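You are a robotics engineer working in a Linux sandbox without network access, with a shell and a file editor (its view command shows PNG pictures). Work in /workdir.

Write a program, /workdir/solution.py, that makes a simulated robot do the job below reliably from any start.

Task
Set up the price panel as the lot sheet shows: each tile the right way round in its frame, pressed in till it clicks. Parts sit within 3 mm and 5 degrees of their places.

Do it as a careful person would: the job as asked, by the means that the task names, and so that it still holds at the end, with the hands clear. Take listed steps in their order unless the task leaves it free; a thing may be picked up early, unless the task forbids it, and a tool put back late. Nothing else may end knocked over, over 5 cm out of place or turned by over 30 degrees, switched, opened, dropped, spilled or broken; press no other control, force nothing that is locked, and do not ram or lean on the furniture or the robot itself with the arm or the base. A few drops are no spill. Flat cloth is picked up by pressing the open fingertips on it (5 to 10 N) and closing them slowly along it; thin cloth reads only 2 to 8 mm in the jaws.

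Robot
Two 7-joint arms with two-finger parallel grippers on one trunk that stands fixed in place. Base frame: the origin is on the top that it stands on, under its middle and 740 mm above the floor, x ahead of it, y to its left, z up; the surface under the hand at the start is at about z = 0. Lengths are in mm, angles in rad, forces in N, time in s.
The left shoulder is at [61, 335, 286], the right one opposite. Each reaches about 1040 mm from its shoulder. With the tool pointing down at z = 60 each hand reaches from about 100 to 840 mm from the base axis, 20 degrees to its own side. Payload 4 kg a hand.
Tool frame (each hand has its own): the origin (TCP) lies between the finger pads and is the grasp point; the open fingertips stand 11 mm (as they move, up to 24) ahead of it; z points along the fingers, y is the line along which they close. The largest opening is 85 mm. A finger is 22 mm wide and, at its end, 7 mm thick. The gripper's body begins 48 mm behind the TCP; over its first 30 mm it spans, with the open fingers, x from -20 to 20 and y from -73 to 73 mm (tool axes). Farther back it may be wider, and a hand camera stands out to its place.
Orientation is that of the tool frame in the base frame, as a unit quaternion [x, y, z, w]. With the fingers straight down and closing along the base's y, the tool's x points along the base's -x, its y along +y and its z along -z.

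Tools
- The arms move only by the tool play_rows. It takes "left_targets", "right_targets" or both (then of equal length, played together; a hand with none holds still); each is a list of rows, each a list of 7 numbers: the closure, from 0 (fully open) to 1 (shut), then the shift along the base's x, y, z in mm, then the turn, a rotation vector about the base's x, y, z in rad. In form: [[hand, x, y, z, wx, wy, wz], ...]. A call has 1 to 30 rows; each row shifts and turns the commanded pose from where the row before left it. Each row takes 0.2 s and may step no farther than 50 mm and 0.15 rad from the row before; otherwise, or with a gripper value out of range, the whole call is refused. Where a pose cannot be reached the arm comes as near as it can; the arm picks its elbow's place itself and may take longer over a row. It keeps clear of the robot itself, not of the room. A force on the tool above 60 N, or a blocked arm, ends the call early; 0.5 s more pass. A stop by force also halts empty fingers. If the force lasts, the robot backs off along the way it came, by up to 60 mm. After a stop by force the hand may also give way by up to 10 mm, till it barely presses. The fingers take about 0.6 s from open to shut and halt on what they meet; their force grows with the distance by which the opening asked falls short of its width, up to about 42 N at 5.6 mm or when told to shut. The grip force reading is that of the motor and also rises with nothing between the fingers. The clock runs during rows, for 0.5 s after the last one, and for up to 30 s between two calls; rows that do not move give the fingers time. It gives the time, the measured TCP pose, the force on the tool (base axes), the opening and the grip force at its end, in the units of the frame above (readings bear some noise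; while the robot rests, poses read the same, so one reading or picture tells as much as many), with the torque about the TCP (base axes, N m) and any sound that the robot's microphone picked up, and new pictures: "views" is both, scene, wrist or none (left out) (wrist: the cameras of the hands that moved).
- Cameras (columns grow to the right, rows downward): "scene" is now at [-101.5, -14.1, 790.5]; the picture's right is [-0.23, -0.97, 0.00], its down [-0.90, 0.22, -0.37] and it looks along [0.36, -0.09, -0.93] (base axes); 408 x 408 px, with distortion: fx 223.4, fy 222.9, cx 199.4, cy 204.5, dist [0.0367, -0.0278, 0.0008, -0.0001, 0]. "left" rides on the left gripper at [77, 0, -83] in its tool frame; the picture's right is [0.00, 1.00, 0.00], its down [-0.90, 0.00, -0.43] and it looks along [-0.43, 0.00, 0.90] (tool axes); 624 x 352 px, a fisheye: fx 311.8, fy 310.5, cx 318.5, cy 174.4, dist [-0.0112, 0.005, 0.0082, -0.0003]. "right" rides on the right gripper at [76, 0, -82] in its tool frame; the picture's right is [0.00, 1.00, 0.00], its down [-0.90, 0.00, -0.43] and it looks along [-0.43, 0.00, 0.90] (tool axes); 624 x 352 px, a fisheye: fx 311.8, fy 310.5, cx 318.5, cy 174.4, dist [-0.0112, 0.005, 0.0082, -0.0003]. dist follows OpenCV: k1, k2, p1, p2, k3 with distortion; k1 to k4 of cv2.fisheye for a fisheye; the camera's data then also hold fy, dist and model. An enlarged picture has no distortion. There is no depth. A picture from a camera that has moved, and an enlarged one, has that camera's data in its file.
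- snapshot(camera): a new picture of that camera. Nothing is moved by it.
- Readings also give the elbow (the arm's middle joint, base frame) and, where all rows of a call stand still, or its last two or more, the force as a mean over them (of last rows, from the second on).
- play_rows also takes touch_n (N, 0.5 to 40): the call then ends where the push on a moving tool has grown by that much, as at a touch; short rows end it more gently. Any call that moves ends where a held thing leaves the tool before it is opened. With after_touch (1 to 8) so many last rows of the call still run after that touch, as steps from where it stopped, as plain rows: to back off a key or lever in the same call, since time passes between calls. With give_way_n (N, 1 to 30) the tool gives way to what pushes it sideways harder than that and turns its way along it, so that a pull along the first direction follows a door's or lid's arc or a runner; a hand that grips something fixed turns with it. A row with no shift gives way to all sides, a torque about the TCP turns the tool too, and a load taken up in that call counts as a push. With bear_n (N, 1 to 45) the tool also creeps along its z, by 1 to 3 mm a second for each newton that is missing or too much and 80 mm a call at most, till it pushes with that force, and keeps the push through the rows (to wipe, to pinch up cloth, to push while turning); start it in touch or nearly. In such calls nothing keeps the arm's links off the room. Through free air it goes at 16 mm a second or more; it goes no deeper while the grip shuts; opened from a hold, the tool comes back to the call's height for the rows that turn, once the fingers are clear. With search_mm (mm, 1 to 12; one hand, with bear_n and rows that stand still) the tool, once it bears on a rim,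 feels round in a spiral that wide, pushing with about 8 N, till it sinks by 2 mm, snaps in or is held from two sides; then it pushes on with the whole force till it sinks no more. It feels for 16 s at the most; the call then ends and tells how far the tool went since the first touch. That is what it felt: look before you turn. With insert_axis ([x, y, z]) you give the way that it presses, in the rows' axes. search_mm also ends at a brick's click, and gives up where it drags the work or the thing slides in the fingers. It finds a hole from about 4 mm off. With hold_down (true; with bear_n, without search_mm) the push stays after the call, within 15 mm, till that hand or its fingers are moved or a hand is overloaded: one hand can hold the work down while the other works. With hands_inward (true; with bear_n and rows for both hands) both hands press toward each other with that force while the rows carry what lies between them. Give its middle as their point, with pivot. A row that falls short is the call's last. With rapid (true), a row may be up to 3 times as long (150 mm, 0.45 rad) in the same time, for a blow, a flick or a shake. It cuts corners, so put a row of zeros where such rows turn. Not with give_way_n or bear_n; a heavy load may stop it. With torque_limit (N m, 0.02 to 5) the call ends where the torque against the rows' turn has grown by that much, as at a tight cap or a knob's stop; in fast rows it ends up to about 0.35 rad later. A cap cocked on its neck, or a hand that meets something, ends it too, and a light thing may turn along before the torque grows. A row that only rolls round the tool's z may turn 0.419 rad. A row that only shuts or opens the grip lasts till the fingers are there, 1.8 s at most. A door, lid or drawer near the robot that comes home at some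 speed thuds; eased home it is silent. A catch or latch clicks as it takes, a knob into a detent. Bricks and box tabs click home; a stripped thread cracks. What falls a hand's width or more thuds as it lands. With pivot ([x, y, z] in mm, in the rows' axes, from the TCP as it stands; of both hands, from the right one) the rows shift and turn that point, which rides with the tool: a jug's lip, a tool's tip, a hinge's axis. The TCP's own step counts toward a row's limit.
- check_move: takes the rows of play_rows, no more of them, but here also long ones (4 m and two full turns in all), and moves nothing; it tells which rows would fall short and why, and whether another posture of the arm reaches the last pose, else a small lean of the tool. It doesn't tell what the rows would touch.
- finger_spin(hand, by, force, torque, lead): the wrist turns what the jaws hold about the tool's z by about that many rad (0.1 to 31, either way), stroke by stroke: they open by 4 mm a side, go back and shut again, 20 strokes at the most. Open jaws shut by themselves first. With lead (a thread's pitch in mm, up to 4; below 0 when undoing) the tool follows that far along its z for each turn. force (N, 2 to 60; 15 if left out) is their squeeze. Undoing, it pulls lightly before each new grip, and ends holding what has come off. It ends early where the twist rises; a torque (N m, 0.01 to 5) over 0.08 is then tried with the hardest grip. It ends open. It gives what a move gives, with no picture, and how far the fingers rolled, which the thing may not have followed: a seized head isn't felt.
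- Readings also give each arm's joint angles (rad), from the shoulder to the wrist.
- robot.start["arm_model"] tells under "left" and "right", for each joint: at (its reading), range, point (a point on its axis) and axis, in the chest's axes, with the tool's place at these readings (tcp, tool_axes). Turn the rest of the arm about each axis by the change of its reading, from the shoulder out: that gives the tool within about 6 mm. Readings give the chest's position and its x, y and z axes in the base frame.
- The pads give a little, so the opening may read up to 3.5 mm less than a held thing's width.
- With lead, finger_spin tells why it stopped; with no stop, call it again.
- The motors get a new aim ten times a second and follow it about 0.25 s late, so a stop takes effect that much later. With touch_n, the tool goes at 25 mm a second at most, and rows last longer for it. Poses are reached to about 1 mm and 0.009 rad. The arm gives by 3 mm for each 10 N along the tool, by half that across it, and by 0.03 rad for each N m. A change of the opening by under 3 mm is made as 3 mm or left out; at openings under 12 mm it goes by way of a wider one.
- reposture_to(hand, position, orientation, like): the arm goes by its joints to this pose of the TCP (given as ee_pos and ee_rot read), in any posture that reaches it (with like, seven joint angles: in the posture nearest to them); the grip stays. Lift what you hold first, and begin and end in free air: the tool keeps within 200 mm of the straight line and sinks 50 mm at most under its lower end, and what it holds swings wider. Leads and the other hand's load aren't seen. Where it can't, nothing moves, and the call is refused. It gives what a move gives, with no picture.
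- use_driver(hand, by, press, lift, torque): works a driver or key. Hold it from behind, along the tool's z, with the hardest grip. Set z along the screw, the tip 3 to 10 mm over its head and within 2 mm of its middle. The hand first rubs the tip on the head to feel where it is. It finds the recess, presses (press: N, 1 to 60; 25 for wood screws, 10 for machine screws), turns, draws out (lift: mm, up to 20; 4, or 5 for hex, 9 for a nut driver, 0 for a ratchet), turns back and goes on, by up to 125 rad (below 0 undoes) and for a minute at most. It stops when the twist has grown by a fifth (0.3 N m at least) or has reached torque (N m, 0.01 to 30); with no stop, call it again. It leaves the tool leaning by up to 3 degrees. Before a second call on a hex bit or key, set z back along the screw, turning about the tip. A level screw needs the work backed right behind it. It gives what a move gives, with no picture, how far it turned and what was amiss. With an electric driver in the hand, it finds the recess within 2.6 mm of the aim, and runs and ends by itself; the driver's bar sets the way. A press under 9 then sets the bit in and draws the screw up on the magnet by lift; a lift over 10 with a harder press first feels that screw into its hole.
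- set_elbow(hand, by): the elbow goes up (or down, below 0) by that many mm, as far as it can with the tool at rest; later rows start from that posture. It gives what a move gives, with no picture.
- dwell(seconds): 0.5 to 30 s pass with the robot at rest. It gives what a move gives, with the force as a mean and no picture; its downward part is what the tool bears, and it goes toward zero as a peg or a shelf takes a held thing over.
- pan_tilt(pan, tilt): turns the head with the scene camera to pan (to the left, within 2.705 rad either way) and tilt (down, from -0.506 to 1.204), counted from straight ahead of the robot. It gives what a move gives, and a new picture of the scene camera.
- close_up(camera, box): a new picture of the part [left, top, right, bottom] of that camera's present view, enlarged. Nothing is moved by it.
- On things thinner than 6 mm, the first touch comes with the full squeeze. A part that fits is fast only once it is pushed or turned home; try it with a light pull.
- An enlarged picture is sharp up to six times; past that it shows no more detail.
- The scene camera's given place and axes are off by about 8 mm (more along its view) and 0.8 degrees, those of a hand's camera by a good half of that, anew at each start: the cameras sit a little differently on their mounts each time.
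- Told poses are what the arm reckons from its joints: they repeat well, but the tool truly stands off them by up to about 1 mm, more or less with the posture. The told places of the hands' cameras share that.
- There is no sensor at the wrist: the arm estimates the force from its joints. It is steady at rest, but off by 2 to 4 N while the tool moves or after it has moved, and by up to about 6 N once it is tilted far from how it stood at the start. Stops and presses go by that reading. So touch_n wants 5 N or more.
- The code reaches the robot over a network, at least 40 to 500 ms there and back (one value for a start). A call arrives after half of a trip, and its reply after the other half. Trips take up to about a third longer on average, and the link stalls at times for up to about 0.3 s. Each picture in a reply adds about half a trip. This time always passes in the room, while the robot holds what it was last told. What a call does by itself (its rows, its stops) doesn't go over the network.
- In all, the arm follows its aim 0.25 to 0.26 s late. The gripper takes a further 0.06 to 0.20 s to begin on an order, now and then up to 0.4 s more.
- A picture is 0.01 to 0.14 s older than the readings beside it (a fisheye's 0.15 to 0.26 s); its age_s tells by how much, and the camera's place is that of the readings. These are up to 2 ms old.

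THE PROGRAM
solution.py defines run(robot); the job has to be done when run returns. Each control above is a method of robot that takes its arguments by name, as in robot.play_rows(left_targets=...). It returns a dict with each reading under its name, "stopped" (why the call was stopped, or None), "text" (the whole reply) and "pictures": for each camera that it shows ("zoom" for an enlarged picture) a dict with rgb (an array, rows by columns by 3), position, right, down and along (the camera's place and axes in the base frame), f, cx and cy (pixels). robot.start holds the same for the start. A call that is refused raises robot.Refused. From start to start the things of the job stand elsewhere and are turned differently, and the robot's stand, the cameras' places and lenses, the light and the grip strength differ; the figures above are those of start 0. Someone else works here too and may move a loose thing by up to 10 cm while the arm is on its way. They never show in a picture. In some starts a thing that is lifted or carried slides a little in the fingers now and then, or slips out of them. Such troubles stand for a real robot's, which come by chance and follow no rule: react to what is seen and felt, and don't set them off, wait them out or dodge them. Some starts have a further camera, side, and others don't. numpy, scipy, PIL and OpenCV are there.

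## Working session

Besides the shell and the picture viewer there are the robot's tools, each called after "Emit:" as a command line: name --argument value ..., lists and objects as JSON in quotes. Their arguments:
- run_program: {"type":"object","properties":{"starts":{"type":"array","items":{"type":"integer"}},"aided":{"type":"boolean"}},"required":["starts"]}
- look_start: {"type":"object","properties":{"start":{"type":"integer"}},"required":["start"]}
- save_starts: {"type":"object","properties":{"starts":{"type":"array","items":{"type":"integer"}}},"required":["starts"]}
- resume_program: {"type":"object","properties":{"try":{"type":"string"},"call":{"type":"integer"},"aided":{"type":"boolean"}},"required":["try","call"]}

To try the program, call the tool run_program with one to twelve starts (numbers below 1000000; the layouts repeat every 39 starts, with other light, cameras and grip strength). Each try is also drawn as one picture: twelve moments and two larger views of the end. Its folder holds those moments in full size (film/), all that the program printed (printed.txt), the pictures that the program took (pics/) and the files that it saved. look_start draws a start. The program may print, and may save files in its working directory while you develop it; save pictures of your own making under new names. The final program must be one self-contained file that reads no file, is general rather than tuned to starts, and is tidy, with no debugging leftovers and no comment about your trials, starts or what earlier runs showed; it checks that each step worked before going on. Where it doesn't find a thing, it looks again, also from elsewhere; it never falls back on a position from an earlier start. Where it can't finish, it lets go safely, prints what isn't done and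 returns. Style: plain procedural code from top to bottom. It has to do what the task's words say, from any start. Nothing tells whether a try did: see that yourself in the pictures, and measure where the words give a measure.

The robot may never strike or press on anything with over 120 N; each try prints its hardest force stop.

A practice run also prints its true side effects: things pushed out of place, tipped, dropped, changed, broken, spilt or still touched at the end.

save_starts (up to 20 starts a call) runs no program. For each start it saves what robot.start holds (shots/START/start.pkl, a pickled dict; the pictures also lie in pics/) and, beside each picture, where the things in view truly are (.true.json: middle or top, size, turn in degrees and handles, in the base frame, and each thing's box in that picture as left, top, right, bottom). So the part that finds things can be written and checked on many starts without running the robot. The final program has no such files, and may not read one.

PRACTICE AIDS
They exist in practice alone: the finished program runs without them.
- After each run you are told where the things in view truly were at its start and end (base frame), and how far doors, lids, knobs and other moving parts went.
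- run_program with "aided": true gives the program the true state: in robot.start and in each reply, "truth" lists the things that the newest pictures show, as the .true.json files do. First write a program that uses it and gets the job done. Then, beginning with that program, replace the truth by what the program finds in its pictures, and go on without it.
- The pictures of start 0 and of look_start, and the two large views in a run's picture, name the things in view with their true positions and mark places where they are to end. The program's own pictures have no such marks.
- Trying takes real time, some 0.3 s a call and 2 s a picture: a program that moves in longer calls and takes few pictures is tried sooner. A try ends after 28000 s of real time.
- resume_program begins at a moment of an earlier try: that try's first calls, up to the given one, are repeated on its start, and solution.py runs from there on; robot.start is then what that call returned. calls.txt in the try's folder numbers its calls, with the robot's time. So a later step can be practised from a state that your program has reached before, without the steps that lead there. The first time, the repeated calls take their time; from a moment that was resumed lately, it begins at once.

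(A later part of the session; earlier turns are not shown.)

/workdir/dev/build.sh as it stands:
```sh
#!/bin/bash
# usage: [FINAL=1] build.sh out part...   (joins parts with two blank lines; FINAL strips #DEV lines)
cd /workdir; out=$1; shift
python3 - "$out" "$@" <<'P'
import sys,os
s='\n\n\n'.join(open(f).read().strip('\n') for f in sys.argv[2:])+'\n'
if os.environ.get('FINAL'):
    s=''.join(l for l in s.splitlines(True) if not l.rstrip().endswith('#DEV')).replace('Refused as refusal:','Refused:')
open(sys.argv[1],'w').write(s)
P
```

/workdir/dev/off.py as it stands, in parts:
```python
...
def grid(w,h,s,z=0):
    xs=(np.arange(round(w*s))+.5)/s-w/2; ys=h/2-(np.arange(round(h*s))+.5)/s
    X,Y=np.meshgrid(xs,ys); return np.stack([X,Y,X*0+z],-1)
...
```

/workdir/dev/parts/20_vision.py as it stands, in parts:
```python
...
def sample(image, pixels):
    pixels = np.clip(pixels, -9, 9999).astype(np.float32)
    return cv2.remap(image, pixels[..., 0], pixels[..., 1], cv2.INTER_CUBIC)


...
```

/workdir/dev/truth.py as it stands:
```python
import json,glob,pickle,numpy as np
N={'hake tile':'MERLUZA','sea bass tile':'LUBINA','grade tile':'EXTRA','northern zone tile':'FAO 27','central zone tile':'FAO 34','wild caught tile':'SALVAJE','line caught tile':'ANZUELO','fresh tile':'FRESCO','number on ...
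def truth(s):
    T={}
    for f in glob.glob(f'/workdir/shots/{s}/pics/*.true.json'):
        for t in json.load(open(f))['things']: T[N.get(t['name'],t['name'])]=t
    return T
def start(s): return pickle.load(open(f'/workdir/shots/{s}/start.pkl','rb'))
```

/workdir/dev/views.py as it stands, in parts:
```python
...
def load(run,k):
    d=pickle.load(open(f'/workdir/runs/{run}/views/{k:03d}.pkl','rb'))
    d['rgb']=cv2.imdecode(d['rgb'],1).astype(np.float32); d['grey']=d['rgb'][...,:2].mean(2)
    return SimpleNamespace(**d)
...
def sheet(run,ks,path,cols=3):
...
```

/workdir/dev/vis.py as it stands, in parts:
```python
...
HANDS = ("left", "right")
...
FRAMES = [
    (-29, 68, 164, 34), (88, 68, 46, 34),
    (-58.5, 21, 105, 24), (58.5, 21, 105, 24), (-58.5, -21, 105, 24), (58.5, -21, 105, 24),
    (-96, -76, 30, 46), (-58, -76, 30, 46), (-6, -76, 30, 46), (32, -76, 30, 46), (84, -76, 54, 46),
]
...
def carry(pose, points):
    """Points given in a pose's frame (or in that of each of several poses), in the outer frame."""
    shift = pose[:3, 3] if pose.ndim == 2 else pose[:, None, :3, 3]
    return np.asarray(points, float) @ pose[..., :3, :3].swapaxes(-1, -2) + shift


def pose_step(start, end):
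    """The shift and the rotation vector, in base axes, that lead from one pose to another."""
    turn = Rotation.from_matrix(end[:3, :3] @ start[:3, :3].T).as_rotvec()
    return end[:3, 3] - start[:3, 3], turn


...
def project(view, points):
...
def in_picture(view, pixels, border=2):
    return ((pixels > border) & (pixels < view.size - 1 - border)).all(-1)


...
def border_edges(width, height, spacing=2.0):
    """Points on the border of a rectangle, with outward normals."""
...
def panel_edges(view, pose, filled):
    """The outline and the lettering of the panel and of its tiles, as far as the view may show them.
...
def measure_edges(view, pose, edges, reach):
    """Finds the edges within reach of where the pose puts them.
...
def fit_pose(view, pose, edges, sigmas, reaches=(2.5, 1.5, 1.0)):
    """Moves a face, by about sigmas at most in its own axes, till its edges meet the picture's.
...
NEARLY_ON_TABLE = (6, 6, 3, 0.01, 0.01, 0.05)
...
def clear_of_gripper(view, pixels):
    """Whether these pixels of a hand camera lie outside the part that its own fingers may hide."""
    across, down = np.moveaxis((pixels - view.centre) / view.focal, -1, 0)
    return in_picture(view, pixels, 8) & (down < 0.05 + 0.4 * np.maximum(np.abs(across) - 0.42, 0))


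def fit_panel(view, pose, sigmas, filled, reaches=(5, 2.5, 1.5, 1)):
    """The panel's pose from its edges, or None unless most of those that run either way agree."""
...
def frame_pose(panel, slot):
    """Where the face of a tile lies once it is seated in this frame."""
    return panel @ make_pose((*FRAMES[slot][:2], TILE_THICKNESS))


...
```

```bash
cd /workdir && cat dev/views.py; cat /tmp/pf.py /tmp/pf2.py 2>/dev/null; cut -c1-220 runs/012_start10/printed.txt | sed -n 150,200p; python dev/views.py runs/012_start10 12 16 20 28 32 36
```

```text
import sys,pickle; sys.path.insert(0,'/workdir/dev')
from vis import *
np.set_printoptions(precision=3,suppress=True,linewidth=170)
def load(run,k):
    d=pickle.load(open(f'/workdir/runs/{run}/views/{k:03d}.pkl','rb'))
    d['rgb']=cv2.imdecode(d['rgb'],1).astype(np.float32); d['grey']=d['rgb'][...,:2].mean(2)
    return SimpleNamespace(**d)
def save(v,path,scale=2):
    cv2.imwrite(path,cv2.resize(v.rgb[...,::-1].clip(0,255).astype(np.uint8),None,fx=scale,fy=scale,interpolation=cv2.INTER_CUBIC))
def sheet(run,ks,path,cols=3):
    ims=[]
    for k in ks:
        v=load(run,k); im=v.rgb[...,::-1].astype(np.uint8)
        if im.shape[0]!=352:
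            s=min(352/im.shape[0],624/im.shape[1]); r=cv2.resize(im,None,fx=s,fy=s,interpolation=cv2.INTER_AREA); im=np.zeros((352,624,3),np.uint8); im[:r.shape[0],:r.shape[1]]=r
        im=im.copy(); cv2.putText(im,f'{k} t={v.t}',(5,20),0,.6,(0,0,255),2); ims.append(im)
    while len(ims)%cols: ims.append(ims[0]*0)
    cv2.imwrite(path,np.vstack([np.hstack(ims[i:i+cols]) for i in range(0,len(ims),cols)]))
if __name__=='__main__':
    sheet(sys.argv[1],[int(a) for a in sys.argv[2:]],'/tmp/sheet.png',3 if len(sys.argv)>6 else 2)
import sys,glob; sys.path.insert(0,'/workdir/dev')
from views import *
import vis
for run in sys.argv[1:]:
    n=len(glob.glob(f'runs/{run}/views/*.pkl'))
    for k in range(1,n+1):
        v=load(run,k)
        if v.fisheye is None or v.panel is None: continue
        held=[h for h in HANDS if v.in_hand[h] is not None]
        if not held: continue
        tile=v.tools[held[0]]@v.in_hand[held[0]]
        slot=int(np.argmin([np.linalg.norm(frame_pose(v.panel,s)[:2,3]-tile[:2,3]) for s in range(11)]))
        filled={slot:None,**v.seated}
        p=fit_panel(v,v.panel,(4, 4, 3, 0.01, 0.01, 0.02),filled,(5, 2.5, 1.5, 1)); st=[float(x) for x in vis.STATS]
        bad=[]
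        for d in [(12,0),(-12,0),(23,0),(-23,0),(50,0),(-50,0),(0,12),(0,-12),(0,30),(0,-30)]:
            q=fit_panel(v,v.panel@make_pose((*d,0)),(4, 4, 3, 0.01, 0.01, 0.02),filled,(5, 2.5, 1.5, 1))
            if q is not None and (p is None or np.linalg.norm(q[:2,3]-p[:2,3])>2): bad.append((d,[float(x) for x in vis.STATS[2:]]))
        print(run,k,'slot',slot,len(v.seated),p is not None,st,bad)
import sys,glob; sys.path.insert(0,'/workdir/dev')
from views import *
import vis
T={'start0':(297,-178),'start10':(401,70),'start27':(248,12),'start8':(275,-109)}
for run in sys.argv[1:]:
    n=len(glob.glob(f'runs/{run}/views/*.pkl')); worst=[]
    for k in range(1,n+1):
        v=load(run,k)
        if v.fisheye is None: continue
        held=[h for h in HANDS if v.in_hand[h] is not None]
        t=np.array(T[run.split('_')[1]])
        sig=LOOSELY_ON_TABLE if not v.tiles else NEARLY_ON_TABLE
        if held: sig=(4, 4, 3, 0.01, 0.01, 0.02)
        c=project(v,np.array([[*t,8.]]))
        if not held and (in_picture(v,c,20)[0]):
            vis.STATS[:]=[]
            p=find_panel(v,v.panel,sig,dict(v.seated)); st=[float(x) for x in vis.STATS]
            if p is None or min(st[4:])<0.75 or np.linalg.norm(p[:2,3]-t)>12: print(run,k,'dist',np.linalg.norm(v.pose[:3,3]-[*t,8]).round(),None if p is None else p[:3,3].round(1),st)
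        if v.panel is None or np.linalg.norm(v.panel[:2,3]-t)>12 or k%2: continue
        for d in [(12,0),(-12,0),(23,0),(-23,0),(0,12),(0,-12)]:
            for sg in (sig,):
                E=panel_edges(v,v.panel,dict(v.seated))
                g=v.panel@make_pose((*d,0))
                q,_=fit_pose(v,g,E,sg,(5,2.5,1.5,1))
                if np.linalg.norm(q[:2,3]-v.panel[:2,3])>6:
                    r=fit_panel(v,g,sg,dict(v.seated))
                    if sum(vis.STATS[:2])>130: worst.append((float(min(vis.STATS[4:])),k,d,r is not None))
    print(run,'false',sorted(worst)[-6:])
    path left 2
[v46]  seen 0.99 off [1.2 0.2 0. ] [ 0.  0. -0.] room 156.2 ERR [0.4, 0.4, 0.0] -0.5 tilt 0
  grip True gap 34.0 at [-0.2 -0.4 -0.1]
    path left 3
    settled by [-0.3  0.2 -0.1]
[v47][v48]  held 499/1 [ 0.17 -0.83  1.1 ] [ 0.  0. -0.] ERR [-1.6, 0.1, 0.8] -0.0 tilt 0
  panel [array([-1.346,  1.243,  0.505]), array([-0.   , -0.007,  0.001])] ERR [-2.2, -0.1, 0.5] 0.2 tilt 0 [1.0, 0.86]
  set in: touched True proud 1.7
  top 19.6     626.6 None ['heard: snap']
  bear 30: top 18.3 F [-9.6, 8.2, 30.8]
  look left at [851.  38.  11.] cost 0.9 t=635.5
[v49]  found [855.8  34.4  11. ] [ 0. -0.  1.] ERR [-0.2, 0.4, -0.0] 0.1 tilt 0
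FAO 27 t=638.2 at [856.  34.  11.] ('left', 24, 0.75, 4.7, False)
[v50]  seen 0.99 off [ 0.4  0.2 -0. ] [ 0.   0.  -0.1] room 25.9 ERR [0.2, 0.6, -0.0] -0.0 tilt 0
  grip True gap 24.0 at [0.3 0.6 0.1]
[v51][v52]  held 482/1 [-0.25  1.17 -0.36] [0. 0. 0.] ERR [-0.2, -0.8, 0.4] -0.6 tilt 0
  panel [array([ 1.45 , -0.945,  0.853]), array([ 0.001,  0.   , -0.002])] ERR [-0.8, -1.1, 0.9] 0.0 tilt 0 [0.82, 0.87]
  set in: touched True proud 1.2
    path left 2
  top 19.7     681.5 None ['heard: snap']
  bear 30: top 18.3 F [-7.4, 5.0, 31.2]
  look left at [399.  67.   8.] cost 0.2 t=685.5
[v53]   EXTRA: (0.99, [0.4, -0.5])   FAO 27: (0.98, [0.0, 0.3])
Not done: frame 1 could not be read on the sheet; frame 4 could not be read on the sheet; frame 5 could not be read on the sheet; frame 6 could not be read on the sheet; frame 7 could not be read on the sheet; frame 8 co
t 688.4Traceback (most recent call last):
  File "/workdir/dev/views.py", line 20, in <module>
    sheet(sys.argv[1],[int(a) for a in sys.argv[2:]],'/tmp/sheet.png',3 if len(sys.argv)>6 else 2)
    ~~~~~^^^^^^^^^^^^^^^^^^^^^^^^^^^^^^^^^^^^^^^^^^^^^^^^^^^^^^^^^^^^^^^^^^^^^^^^^^^^^^^^^^^^^^^^^
  File "/workdir/dev/views.py", line 13, in sheet
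    v=load(run,k); im=v.rgb[...,::-1].astype(np.uint8)
  File "/workdir/dev/views.py", line 5, in load
    d=pickle.load(open(f'/workdir/runs/{run}/views/{k:03d}.pkl','rb'))
                  ~~~~^^^^^^^^^^^^^^^^^^^^^^^^^^^^^^^^^^^^^^^^^^^^^^^
FileNotFoundError: [Errno 2] No such file or directory: '/workdir/runs/runs/012_start10/views/012.pkl'
```

View /tmp/sheet.png

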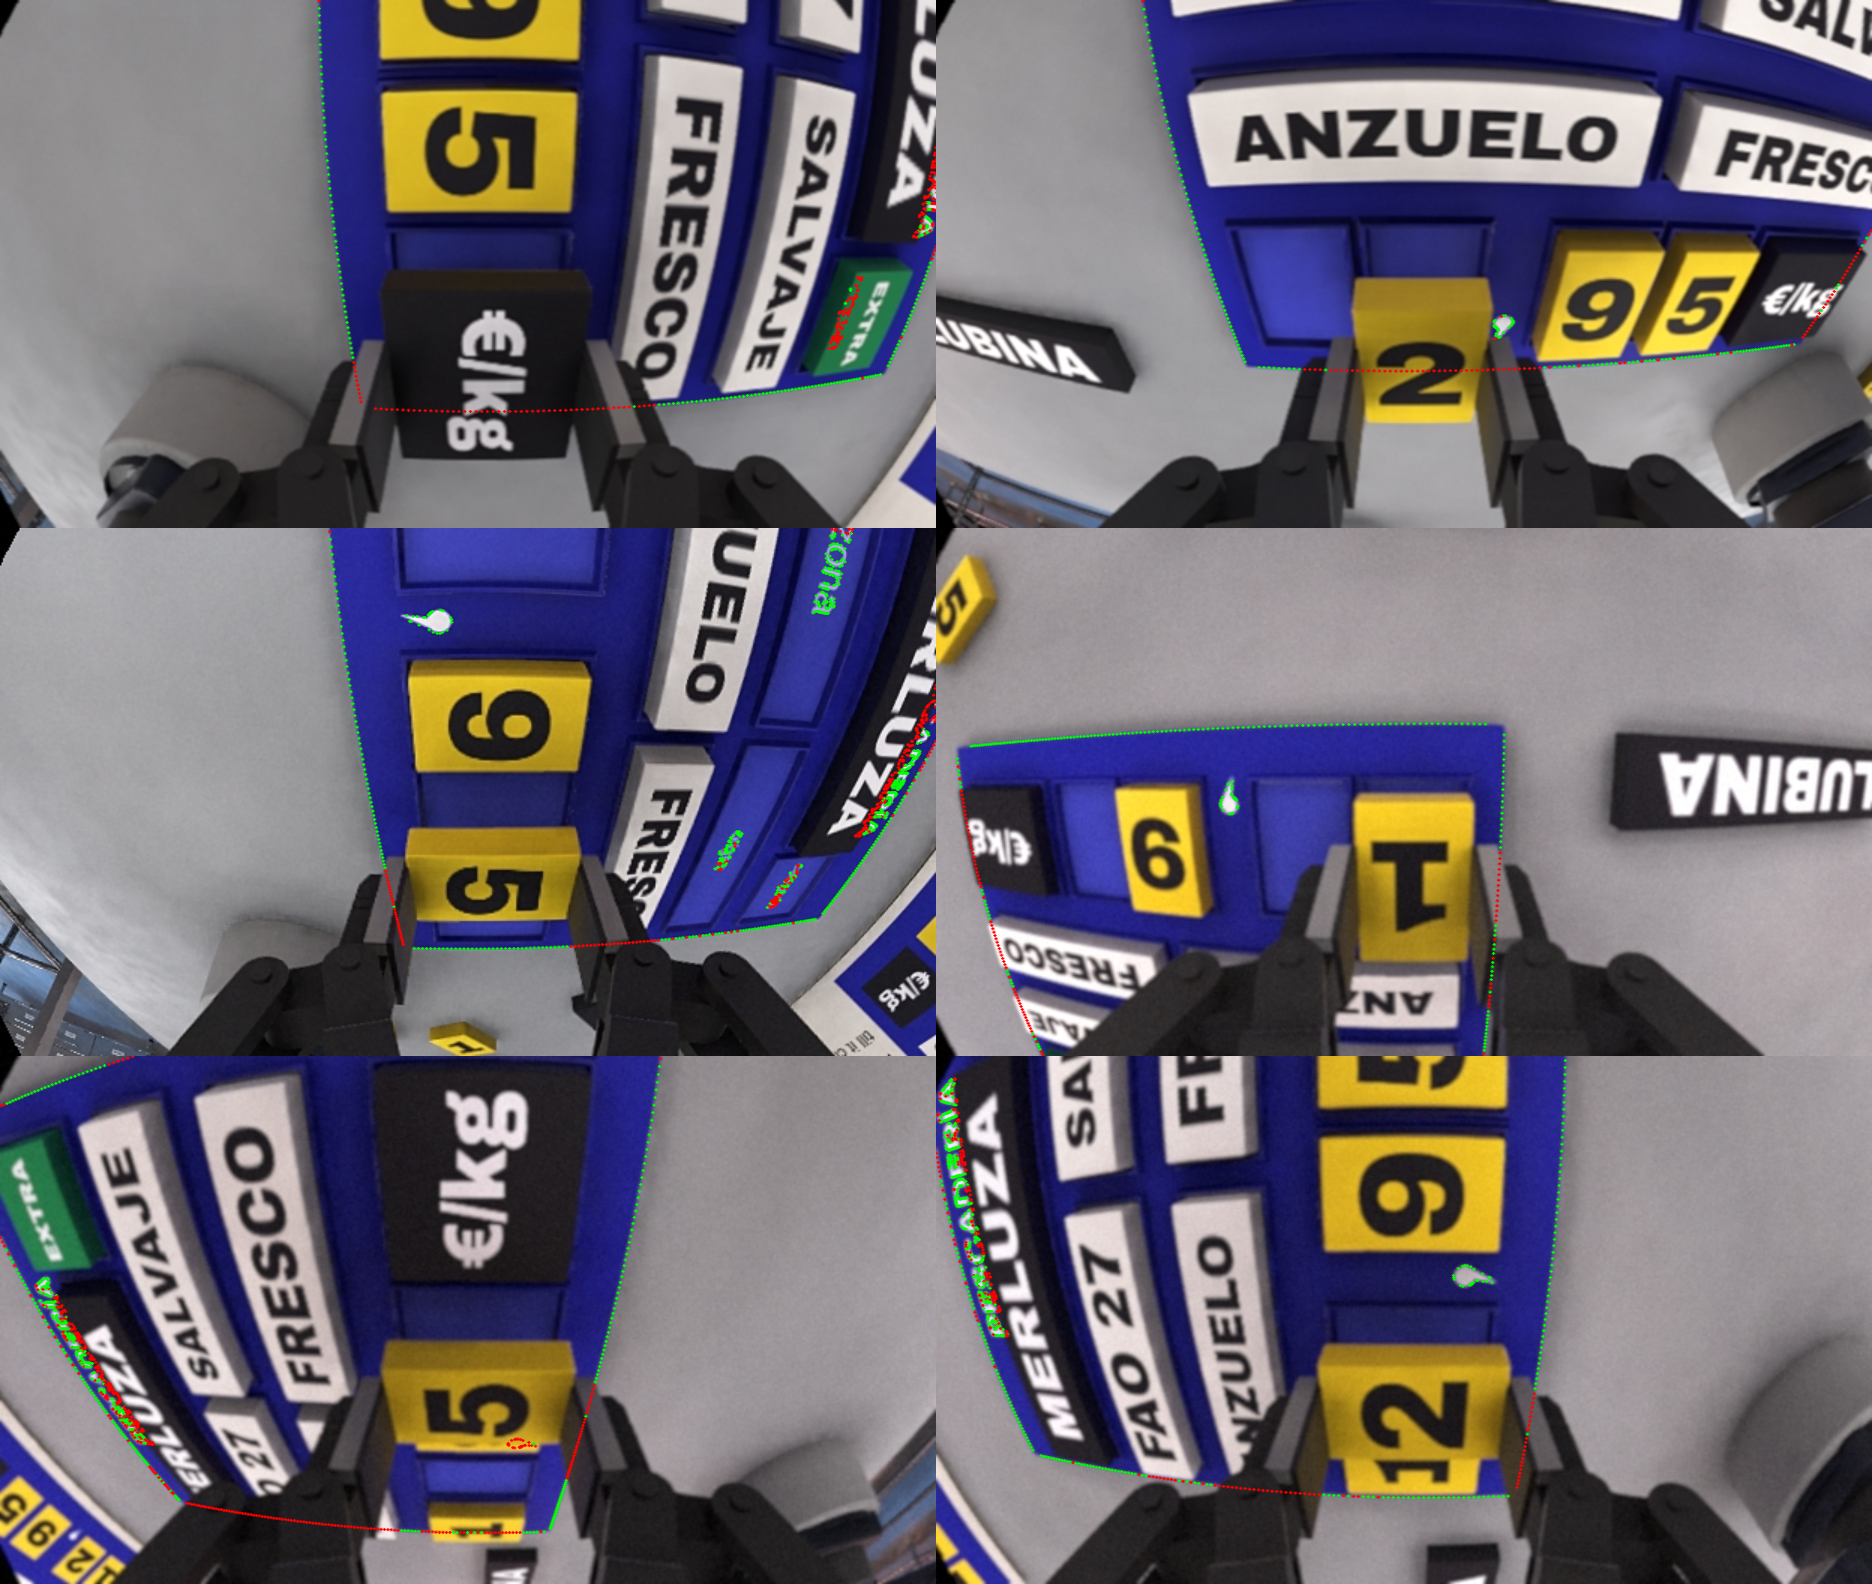

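```bash
cd /workdir && dev/build.sh dev/vis.py dev/parts/[0-9]* && cat > dev/hover.py <<'E'
import sys,glob; sys.path.insert(0,'/workdir/dev')
from views import *
import vis
def draw(run,k):
    v=load(run,k)
    held=[h for h in HANDS if v.in_hand[h] is not None]
    filled=dict(v.seated)
    if held:
        tile=v.tools[held[0]]@v.in_hand[held[0]]
        slot=int(np.argmin([np.linalg.norm(frame_pose(v.panel,s)[:2,3]-tile[:2,3]) for s in range(11)]))
        filled[slot]=None
    P,N=panel_edges(v,v.panel,filled)
    pose,agree=fit_pose(v,v.panel,(P,N),NEARLY_ON_TABLE,(5,2.5,1.5,1))
    r=fit_panel(v,v.panel,NEARLY_ON_TABLE,filled)
    print(k,r is not None,[float(x) for x in vis.STATS],pose_step(v.panel,pose))
    im=cv2.resize(v.rgb[...,::-1].clip(0,255).astype(np.uint8),None,fx=1.5,fy=1.5,interpolation=cv2.INTER_CUBIC)
    px=project(v,carry(pose,P)); sh=clear_of_gripper(v,px)
    for p,a,s in zip(px,agree,sh):
        if np.abs(p).max()<2000: cv2.circle(im,tuple(((p+.5)*1.5-.5).round().astype(int).tolist()),1,(0,255,0) if a else (0,0,255) if s else (0,200,255),-1)
    return im
ims=[draw(sys.argv[1],int(k)) for k in sys.argv[2:]]
if len(ims)%2: ims.append(ims[0]*0)
cv2.imwrite('/tmp/sheet.png',np.vstack([np.hstack(ims[i:i+2]) for i in range(0,len(ims),2)]))
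E
python dev/hover.py 012_start10 12 28 36 47
```

```text
12 False [207.0, 410.0, 115.0, 45.0, 0.3, 1.0] (array([-1.128,  0.913,  0.802]), array([ 0.   ,  0.001, -0.007]))
28 False [198.0, 393.0, 115.0, 45.0, 0.25, 0.93] (array([-0.016,  1.127,  1.012]), array([0.   , 0.001, 0.   ]))
36 False [170.0, 379.0, 115.0, 44.0, 0.11, 1.0] (array([0.341, 1.525, 0.912]), array([0.003, 0.   , 0.   ]))
47 True [336.0, 324.0, 266.0, 337.0, 1.0, 0.86] (array([-1.346,  1.243,  0.505]), array([-0.   , -0.007,  0.001]))
```

View /tmp/sheet.png

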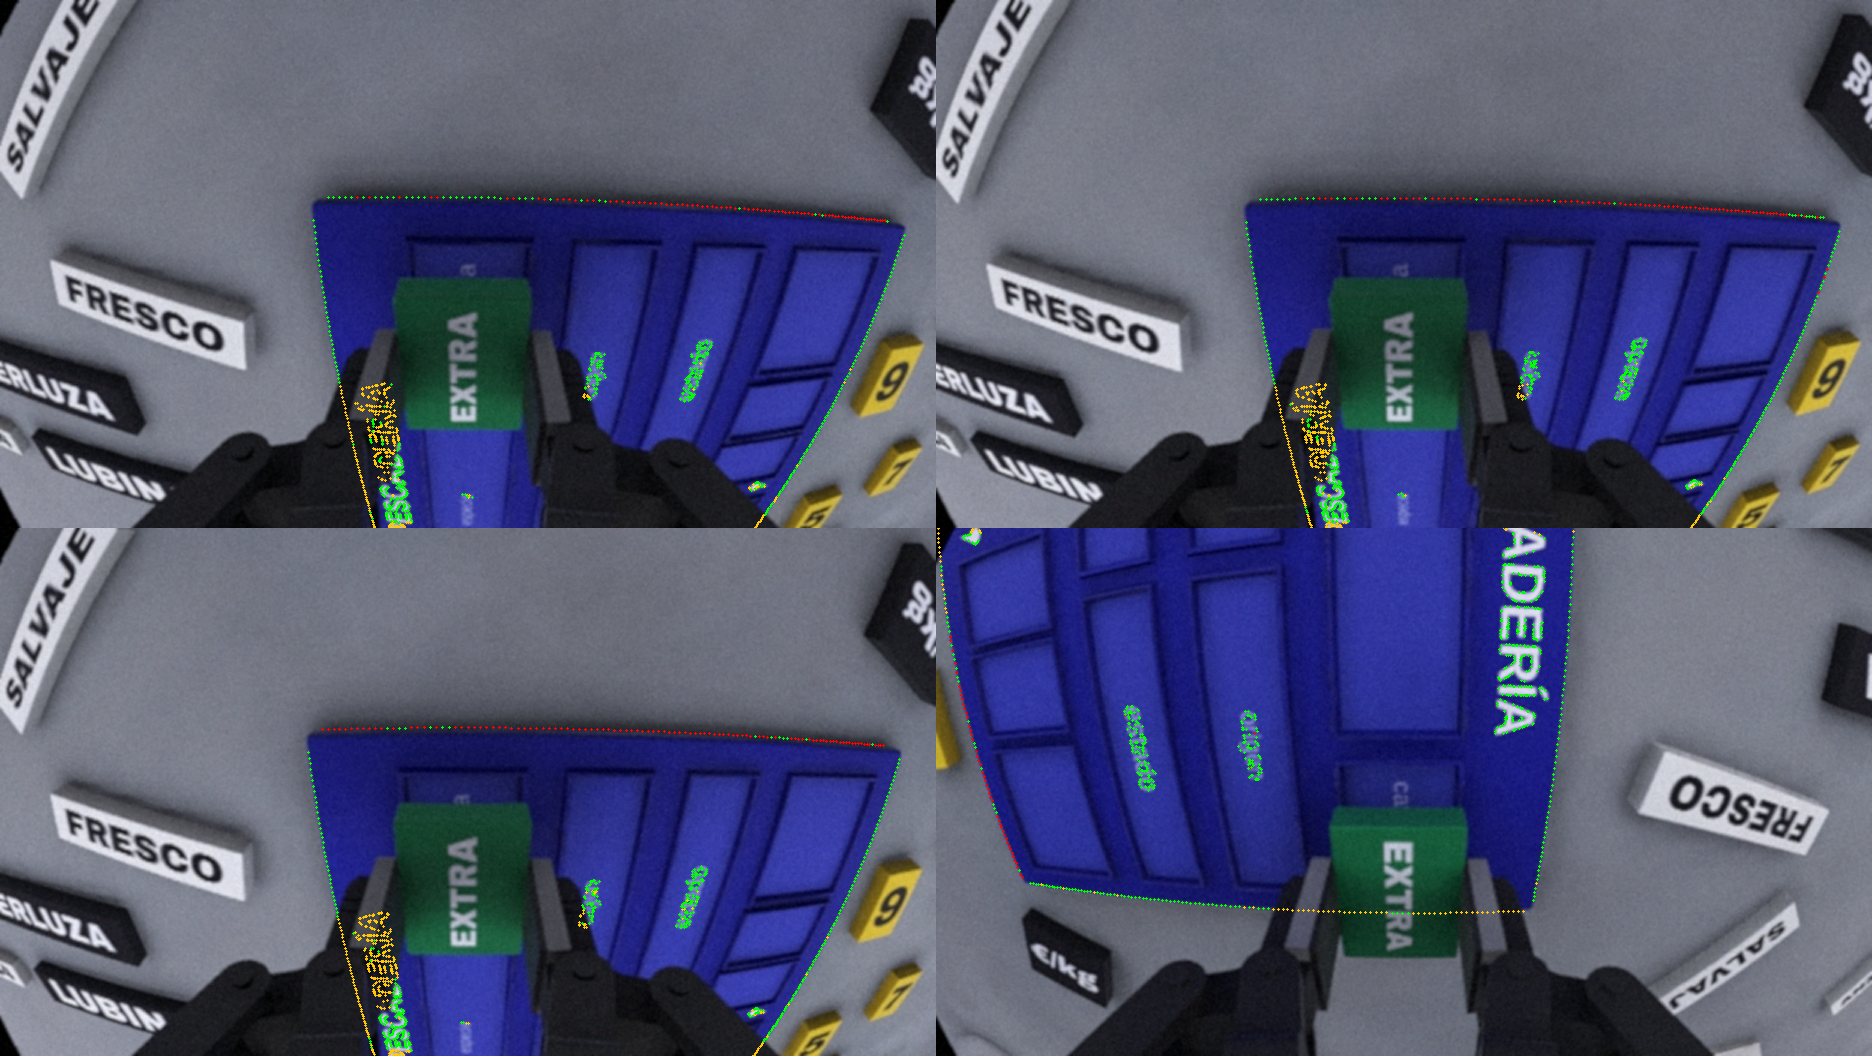

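```bash
cd /workdir && cat > /tmp/prof.py <<'E'
import sys; sys.path.insert(0,'/workdir/dev')
from views import *
v=load('012_start10',36)
P,N=panel_edges(v,v.panel,{1:None})
pose,agree=fit_pose(v,v.panel,(P,N),NEARLY_ON_TABLE,(5,2.5,1.5,1))
print(carry(np.linalg.inv(pose),v.pose[:3,3]))
steps=np.arange(-5,5.1,0.5)
for name,sel in (('right',(P[:,0]>124)&(np.abs(P[:,1]-20)<30)),('top',(P[:,1]>117)&(P[:,0]>80)),('bottom',(P[:,1]<-117)&(P[:,0]>60))):
    px=project(v,carry(pose,P[sel][:,None]+steps[:,None]*N[sel][:,None]))
    c=sample(v.rgb,px).mean(0)
    print(name,P[sel][0]); print(np.c_[steps,c,c[:,:2].mean(1)/c[:,2]].round(2).T)
E
python /tmp/prof.py
```

```text
[171.03   64.783 133.768]
right [125.  49.  -8.]
[[ -5.    -4.5   -4.    -3.5   -3.    -2.5   -2.    -1.5   -1.    -0.5    0.     0.5    1.     1.5    2.     2.5    3.     3.5    4.     4.5    5.  ]
 [ 24.17  24.42  25.15  24.24  22.31  21.36  26.45  36.95  44.28  43.58  39.46  39.35  43.18  46.06  49.    52.66  57.92  63.64  68.9   72.12  74.61]
 [ 25.16  25.61  25.73  24.49  22.66  22.33  27.53  37.7   44.41  44.06  40.23  40.69  44.43  47.35  50.29  54.57  59.98  65.82  71.48  74.51  77.37]
 [106.09 106.08 105.45 101.06  92.69  81.59  74.38  73.81  72.2   63.82  53.26  49.21  50.65  53.58  57.33  61.96  67.57  73.96  80.04  83.64  86.98]
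 [  0.23   0.24   0.24   0.24   0.24   0.27   0.36   0.51   0.61   0.69   0.75   0.81   0.86   0.87   0.87   0.87   0.87   0.88   0.88   0.88   0.87]]
top [ 82. 118.   0.]
[[ -5.    -4.5   -4.    -3.5   -3.    -2.5   -2.    -1.5   -1.    -0.5    0.     0.5    1.     1.5    2.     2.5    3.     3.5    4.     4.5    5.  ]
 [ 29.55  29.54  29.88  30.01  29.79  29.43  30.18  29.61  30.15  40.6   62.16  83.46  96.7  100.03  99.8  100.37 102.44 103.87 105.4  107.9  109.12]
 [ 30.17  30.28  30.9   30.51  30.64  31.    31.47  30.97  31.79  42.24  64.66  86.55  99.75 103.09 103.47 104.36 106.36 107.81 109.38 112.25 113.46]
 [127.16 127.46 128.11 128.06 128.41 128.66 128.94 126.67 120.92 118.19 121.01 123.09 121.7  118.17 115.56 116.05 118.44 120.27 121.99 124.92 126.26]
 [  0.23   0.23   0.24   0.24   0.24   0.23   0.24   0.24   0.26   0.35   0.52   0.69   0.81   0.86   0.88   0.88   0.88   0.88   0.88   0.88   0.88]]
bottom [ 122. -118.    0.]
[[ -5.    -4.5   -4.    -3.5   -3.    -2.5   -2.    -1.5   -1.    -0.5    0.     0.5    1.     1.5    2.     2.5    3.     3.5    4.     4.5    5.  ]
 [ 39.69  39.44  39.42  39.65  39.69  39.55  41.3   44.93  52.55  63.05  74.96  87.27  96.95 104.76 108.75 110.82 112.17 112.51 112.51 112.31 112.32]
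 [ 41.15  40.97  41.07  41.46  41.69  41.67  43.54  47.38  55.37  66.24  78.4   90.81 100.5  108.36 112.53 114.91 116.55 117.06 117.16 117.   117.02]
 [138.1  137.81 137.39 136.57 134.7  132.15 129.54 128.27 128.91 131.49 134.82 137.95 139.89 139.95 138.45 136.2  134.48 133.09 131.84 131.24 130.91]
 [  0.29   0.29   0.29   0.3    0.3    0.31   0.33   0.36   0.42   0.49   0.57   0.65   0.71   0.76   0.8    0.83   0.85   0.86   0.87   0.87   0.88]]
```

```bash
cd /workdir && cat > /tmp/prof2.py <<'E'
import sys,glob; sys.path.insert(0,'/workdir/dev')
from views import *
import vis
import matplotlib; matplotlib.use('Agg'); import matplotlib.pyplot as plt
rows=[]
steps=np.arange(-6,6.1,0.25)
for run in ['011_start10','011_start27','011_start8','012_start10','012_start19']:
    n=len(glob.glob(f'runs/{run}/views/*.pkl'))
    for k in range(1,n+1):
        v=load(run,k)
        if v.fisheye is None or v.panel is None: continue
        held=[h for h in HANDS if v.in_hand[h] is not None]
        if not held: continue
        tile=v.tools[held[0]]@v.in_hand[held[0]]
        slot=int(np.argmin([np.linalg.norm(frame_pose(v.panel,s)[:2,3]-tile[:2,3]) for s in range(11)]))
        filled={slot:None,**v.seated}
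        p=fit_panel(v,v.panel,NEARLY_ON_TABLE,filled)
        if p is None: continue
        eye=carry(np.linalg.inv(p),v.pose[:3,3])
        for s,(x,y,w,h) in enumerate(FRAMES):
            if s in filled or len(v.seated)>3: continue
            P,N=border_edges(w,h); P=P+[x,y,0]
            for nn in ([1,0,0],[-1,0,0],[0,1,0],[0,-1,0]):
                sel=(N@nn>0.9)
                px=project(v,carry(p,P[sel][:,None]+steps[:,None]*N[sel][:,None]))
                ok=clear_of_gripper(v,px).all(1)&(np.linalg.norm(P[sel]-eye,axis=1)<200)
                if ok.sum()<6: continue
                c=sample(v.grey,px[ok]).mean(0)
                tan=((eye-P[sel][0])@nn)/eye[2]
                rows.append((tan,c/c[:6].mean(),run))
rows.sort(key=lambda r:r[0])
print(len(rows))
fig,ax=plt.subplots(1,1,figsize=(10,10))
ax.imshow(np.array([r[1] for r in rows]),extent=(-6,6,len(rows),0),aspect='auto',vmin=0.2,vmax=1.2,cmap='gray')
ax.plot([r[0]*3 for r in rows],np.arange(len(rows)),'r'); ax.grid()
plt.savefig('/tmp/sheet.png')
pickle.dump(rows,open('/tmp/rows.pkl','wb'))
E
python /tmp/prof2.py
```

```text
Traceback (most recent call last):
  File "/tmp/prof2.py", line 4, in <module>
    import matplotlib; matplotlib.use('Agg'); import matplotlib.pyplot as plt
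    ^^^^^^^^^^^^^^^^^
ModuleNotFoundError: No module named 'matplotlib'
```

View /tmp/sheet.png

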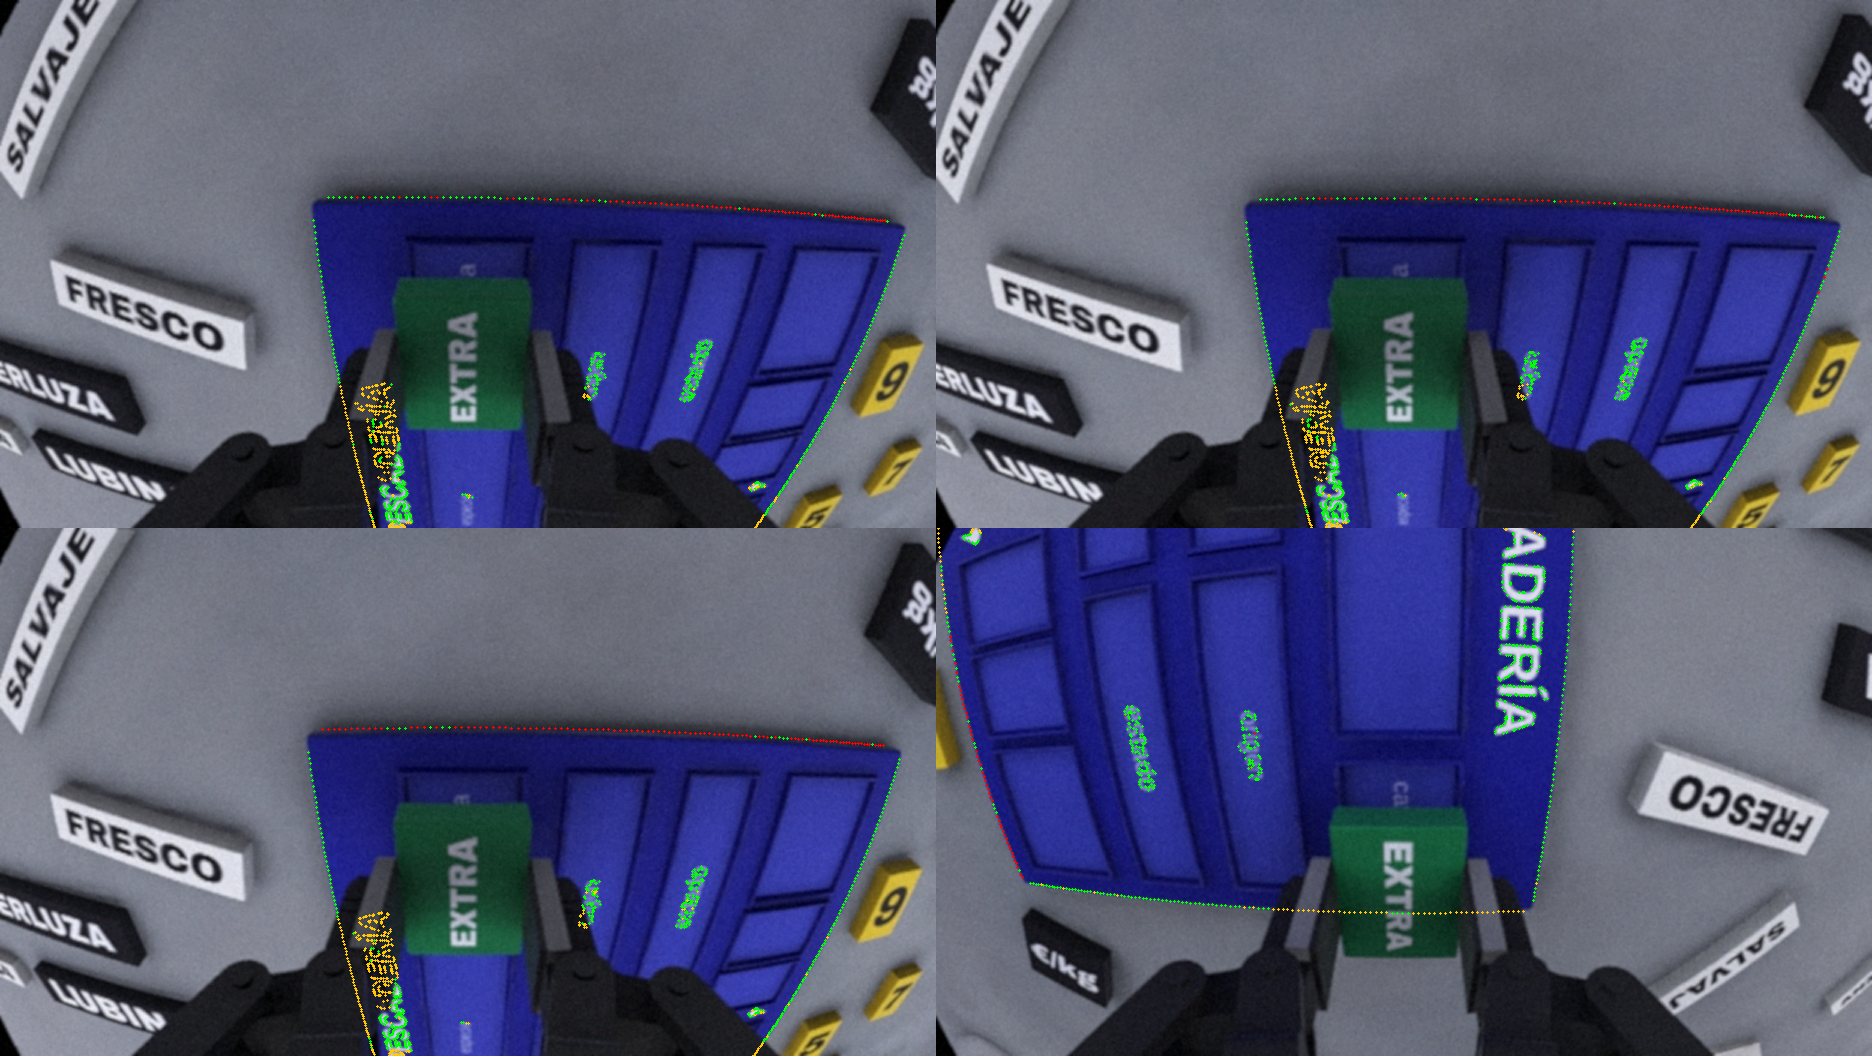

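```bash
cd /workdir && sed -i '/matplotlib/d; /^fig/,$d' /tmp/prof2.py && cat >> /tmp/prof2.py <<'E'
pickle.dump(rows,open('/tmp/rows.pkl','wb'))
for lo,hi in zip(np.arange(-1.2,0.8,0.2),np.arange(-1.0,1.0,0.2)):
    e=[]
    for tan,c,run in rows:
        if lo<=tan<hi:
            g=-np.gradient(ndimage.gaussian_filter1d(c,1)); g[:14]=0; g[-12:]=0; e.append((steps[g.argmax()],g.max()))
    if e: e=np.array(e); print(round(lo,1),len(e),np.percentile(e[:,0],[10,50,90]),e[:,1].mean().round(3))
im=(np.array([r[1] for r in rows]).clip(0.2,1.2)-0.2)*255
im=cv2.cvtColor(cv2.resize(im.astype(np.uint8),(490,600),interpolation=cv2.INTER_NEAREST),cv2.COLOR_GRAY2BGR)
cv2.line(im,(245,0),(245,600),(0,255,0))
for i,r in enumerate(rows): cv2.circle(im,(int(245+r[0]*3*40),int(i*600/len(rows))),1,(0,0,255),-1)
cv2.imwrite('/tmp/p.png',im)
E
python /tmp/prof2.py
```

```text
191
-1.0 9 [0.65 1.25 1.55] 0.106
-0.8 6 [0.625 0.75  1.25 ] 0.112
-0.6 29 [0.25 0.75 1.25] 0.12
-0.4 17 [0.   0.5  0.75] 0.113
-0.2 38 [0.   0.25 2.5 ] 0.119
-0.0 27 [-0.1   2.25  2.6 ] 0.116
0.2 30 [1.475 2.    2.5  ] 0.116
0.4 19 [0.25 0.75 1.25] 0.099
0.6 4 [0.15  0.5   0.675] 0.109
```

View /tmp/p.png

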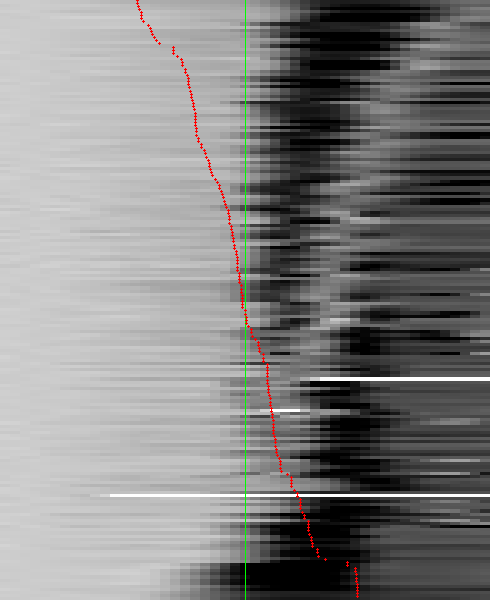

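```bash
cd /workdir && cat > /tmp/prof3.py <<'E'
import sys,glob; sys.path.insert(0,'/workdir/dev')
from views import *
import vis
rows=[]
steps=np.arange(-7,5.1,0.25)
for run in ['011_start0','011_start10','011_start27','011_start8','012_start10','012_start19']:
    n=len(glob.glob(f'runs/{run}/views/*.pkl'))
    for k in range(1,n+1):
        v=load(run,k)
        if v.fisheye is None or v.panel is None or not v.tiles: continue
        held=[h for h in HANDS if v.in_hand[h] is not None]
        filled=dict(v.seated)
        if held:
            tile=v.tools[held[0]]@v.in_hand[held[0]]
            filled[int(np.argmin([np.linalg.norm(frame_pose(v.panel,s)[:2,3]-tile[:2,3]) for s in range(11)]))]=None
        elif not in_picture(v,project(v,v.panel[None,:3,3]),60)[0] or np.linalg.norm(v.pose[:3,3]-v.panel[:3,3])>450: continue
        P,N=panel_edges(v,v.panel,filled); f=P[:,2]<-1
        if not f.any(): continue
        p,agree=fit_pose(v,v.panel,(P[~f],N[~f]),NEARLY_ON_TABLE,(5,2.5,1.5,1))
        if agree.sum()<400: continue
        eye=carry(np.linalg.inv(p),v.pose[:3,3])
        for nn in ([1,0,0],[-1,0,0],[0,1,0],[0,-1,0]):
            sel=f&(N@nn>0.9)
            if not sel.any(): continue
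            px=project(v,carry(p,P[sel][:,None]+steps[:,None]*N[sel][:,None]))
            ok=clear_of_gripper(v,px).all(1)
            if ok.sum()<20: continue
            c=sample(v.rgb,px[ok]).mean(0); g=c[:,:2].mean(1); r=g/c[:,2]
            tan=((eye-P[sel][0])@nn)/(eye[2]+8)
            d,found=measure_edges(v,p,(P[sel][ok],N[sel][ok]),2.0)
            print(run,k,'held' if held else 'far ',f'tan {tan:.2f} grey-edge {steps[np.gradient(g).argmax()]:.2f} ratio-edge {steps[np.gradient(r).argmax()]:.2f} half {steps[np.argmax(r>(r[0]+r[-1])/2)]:.2f} found {found.mean():.2f} med {-np.median(d(v,p)) if found.any() else 9:.2f}')
E
python /tmp/prof3.py | sort -k5 -n
```

```text
011_start27 39 held tan 0.06 grey-edge 0.00 ratio-edge 0.25 half 0.50 found 1.00 med 0.11
011_start8 27 held tan 0.06 grey-edge 0.25 ratio-edge 0.25 half 0.50 found 1.00 med 0.16
011_start8 15 held tan 0.08 grey-edge 0.00 ratio-edge 0.00 half 0.25 found 1.00 med 0.05
011_start8 21 held tan 0.08 grey-edge 0.00 ratio-edge 0.00 half 0.25 found 1.00 med 0.04
011_start27 46 far  tan 0.10 grey-edge -0.25 ratio-edge -0.50 half 0.00 found 1.00 med -0.23
011_start10 37 far  tan 0.11 grey-edge 0.00 ratio-edge 0.00 half 0.25 found 1.00 med 0.07
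011_start27 27 held tan 0.11 grey-edge -0.25 ratio-edge 0.00 half 0.25 found 1.00 med -0.13
011_start27 67 far  tan 0.13 grey-edge -0.50 ratio-edge -0.50 half -0.25 found 1.00 med -0.40
011_start27 73 far  tan 0.17 grey-edge -0.50 ratio-edge -0.50 half -0.25 found 1.00 med -0.47
012_start19 11 held tan 0.21 grey-edge -1.00 ratio-edge -1.00 half -0.50 found 1.00 med -0.95
011_start10 21 far  tan 0.24 grey-edge -0.50 ratio-edge -0.75 half -0.50 found 1.00 med -0.49
011_start27 68 far  tan 0.25 grey-edge -0.75 ratio-edge -1.00 half -0.75 found 1.00 med -0.73
012_start10 12 held tan 0.32 grey-edge -1.50 ratio-edge -1.50 half -0.75 found 1.00 med -1.06
012_start10 16 held tan 0.32 grey-edge -1.50 ratio-edge -1.50 half -0.75 found 1.00 med -1.07
012_start10 20 held tan 0.32 grey-edge -1.50 ratio-edge -1.50 half -0.75 found 1.00 med -0.88
012_start10 32 held tan 0.32 grey-edge -1.75 ratio-edge -1.50 half -1.00 found 1.00 med -1.31
012_start10 28 held tan 0.33 grey-edge -1.50 ratio-edge -1.50 half -0.75 found 1.00 med -0.89
012_start10 36 held tan 0.33 grey-edge -1.50 ratio-edge -1.50 half -1.00 found 0.99 med -1.41
011_start8 42 far  tan 0.66 grey-edge -1.75 ratio-edge -1.75 half -1.75 found 0.94 med -1.49
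```

```bash
cd /workdir && grep -n -i "refus" runs/01*/printed.txt | cut -c1-260; grep -n -i -B3 -A3 "refus\|no way" runs/012_start10/calls.txt | cut -c1-330 | head -20; cat dev/tplan.py
```

```text
runs/012_start10/printed.txt:75:    refused left [ 1.24  1.06 -0.27  0.96  0.26  1.16  2.74] [ 0.69  0.05 -0.43  1.39 -0.34  0.88  0.88] it found no way there; nothing moved
import sys,time; sys.path.insert(0,'dev')
from truth import *
from vis import *
WANT=["MERLUZA","EXTRA","FAO 27","SALVAJE","ANZUELO","FRESCO","1","2","9","5","EUR/kg"]
def tp(t,z): return flat_pose(*t['centre'][:2],z,np.radians(t['yaw']))
def rig_for(s):
    T=truth(s); rig=make_rig(SimpleNamespace(start=start(s)))
    rig.sheet=tp(T['lot sheet'],0); rig.panel=tp(T['price panel'],8)
    rig.tiles={n:SimpleNamespace(name=n,pose=tp(t,11)) for n,t in T.items() if n in TILES}
    rig.spots+=[p[:2,3] for p in [rig.sheet,rig.panel]+[t.pose for t in rig.tiles.values()]]
    for h in HANDS: rig.reading[h+'_joint angles']=parked_joints(rig,h)
    return rig
if __name__=='__main__':
  for s in map(int,sys.argv[1:]):
    rig=rig_for(s); out=[]; t0=time.time()
    order=sorted([k for k,n in enumerate(WANT) if n in rig.tiles],key=lambda k:np.linalg.norm(rig.tiles[WANT[k]].pose[:2,3]-rig.panel[:2,3]))
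    for k in order:
        n=WANT[k]; p=plan_move(rig,n,k); xy=rig.tiles[n].pose[:2,3].astype(int).tolist()
        if p is None: out.append(f'{n}{xy}:NONE({len(ways_to_pick(rig,n,rig.tiles[n].pose))})')
        else:
            if p.total>4 or p.goal is not None or p.grip.tilt: out.append(f"{n}{xy}:{p.hand[0]}{p.grip.tilt}{'' if p.goal is None else '>'+str(p.goal[:2,3].astype(int).tolist())}={p.total:.1f}")
            rig.active=p.hand
        del rig.tiles[n]; rig.seated[k]=n
    print(s,f'{time.time()-t0:.0f}s',*out,flush=True)
```

```bash
cd /workdir && ls runs/012_start10; grep -n "touch_n" runs/012_start10/calls.txt | tail -14 | cut -c1-400
```

```text
calls.txt
film
film.png
pics
printed.txt
solution.py
views
```

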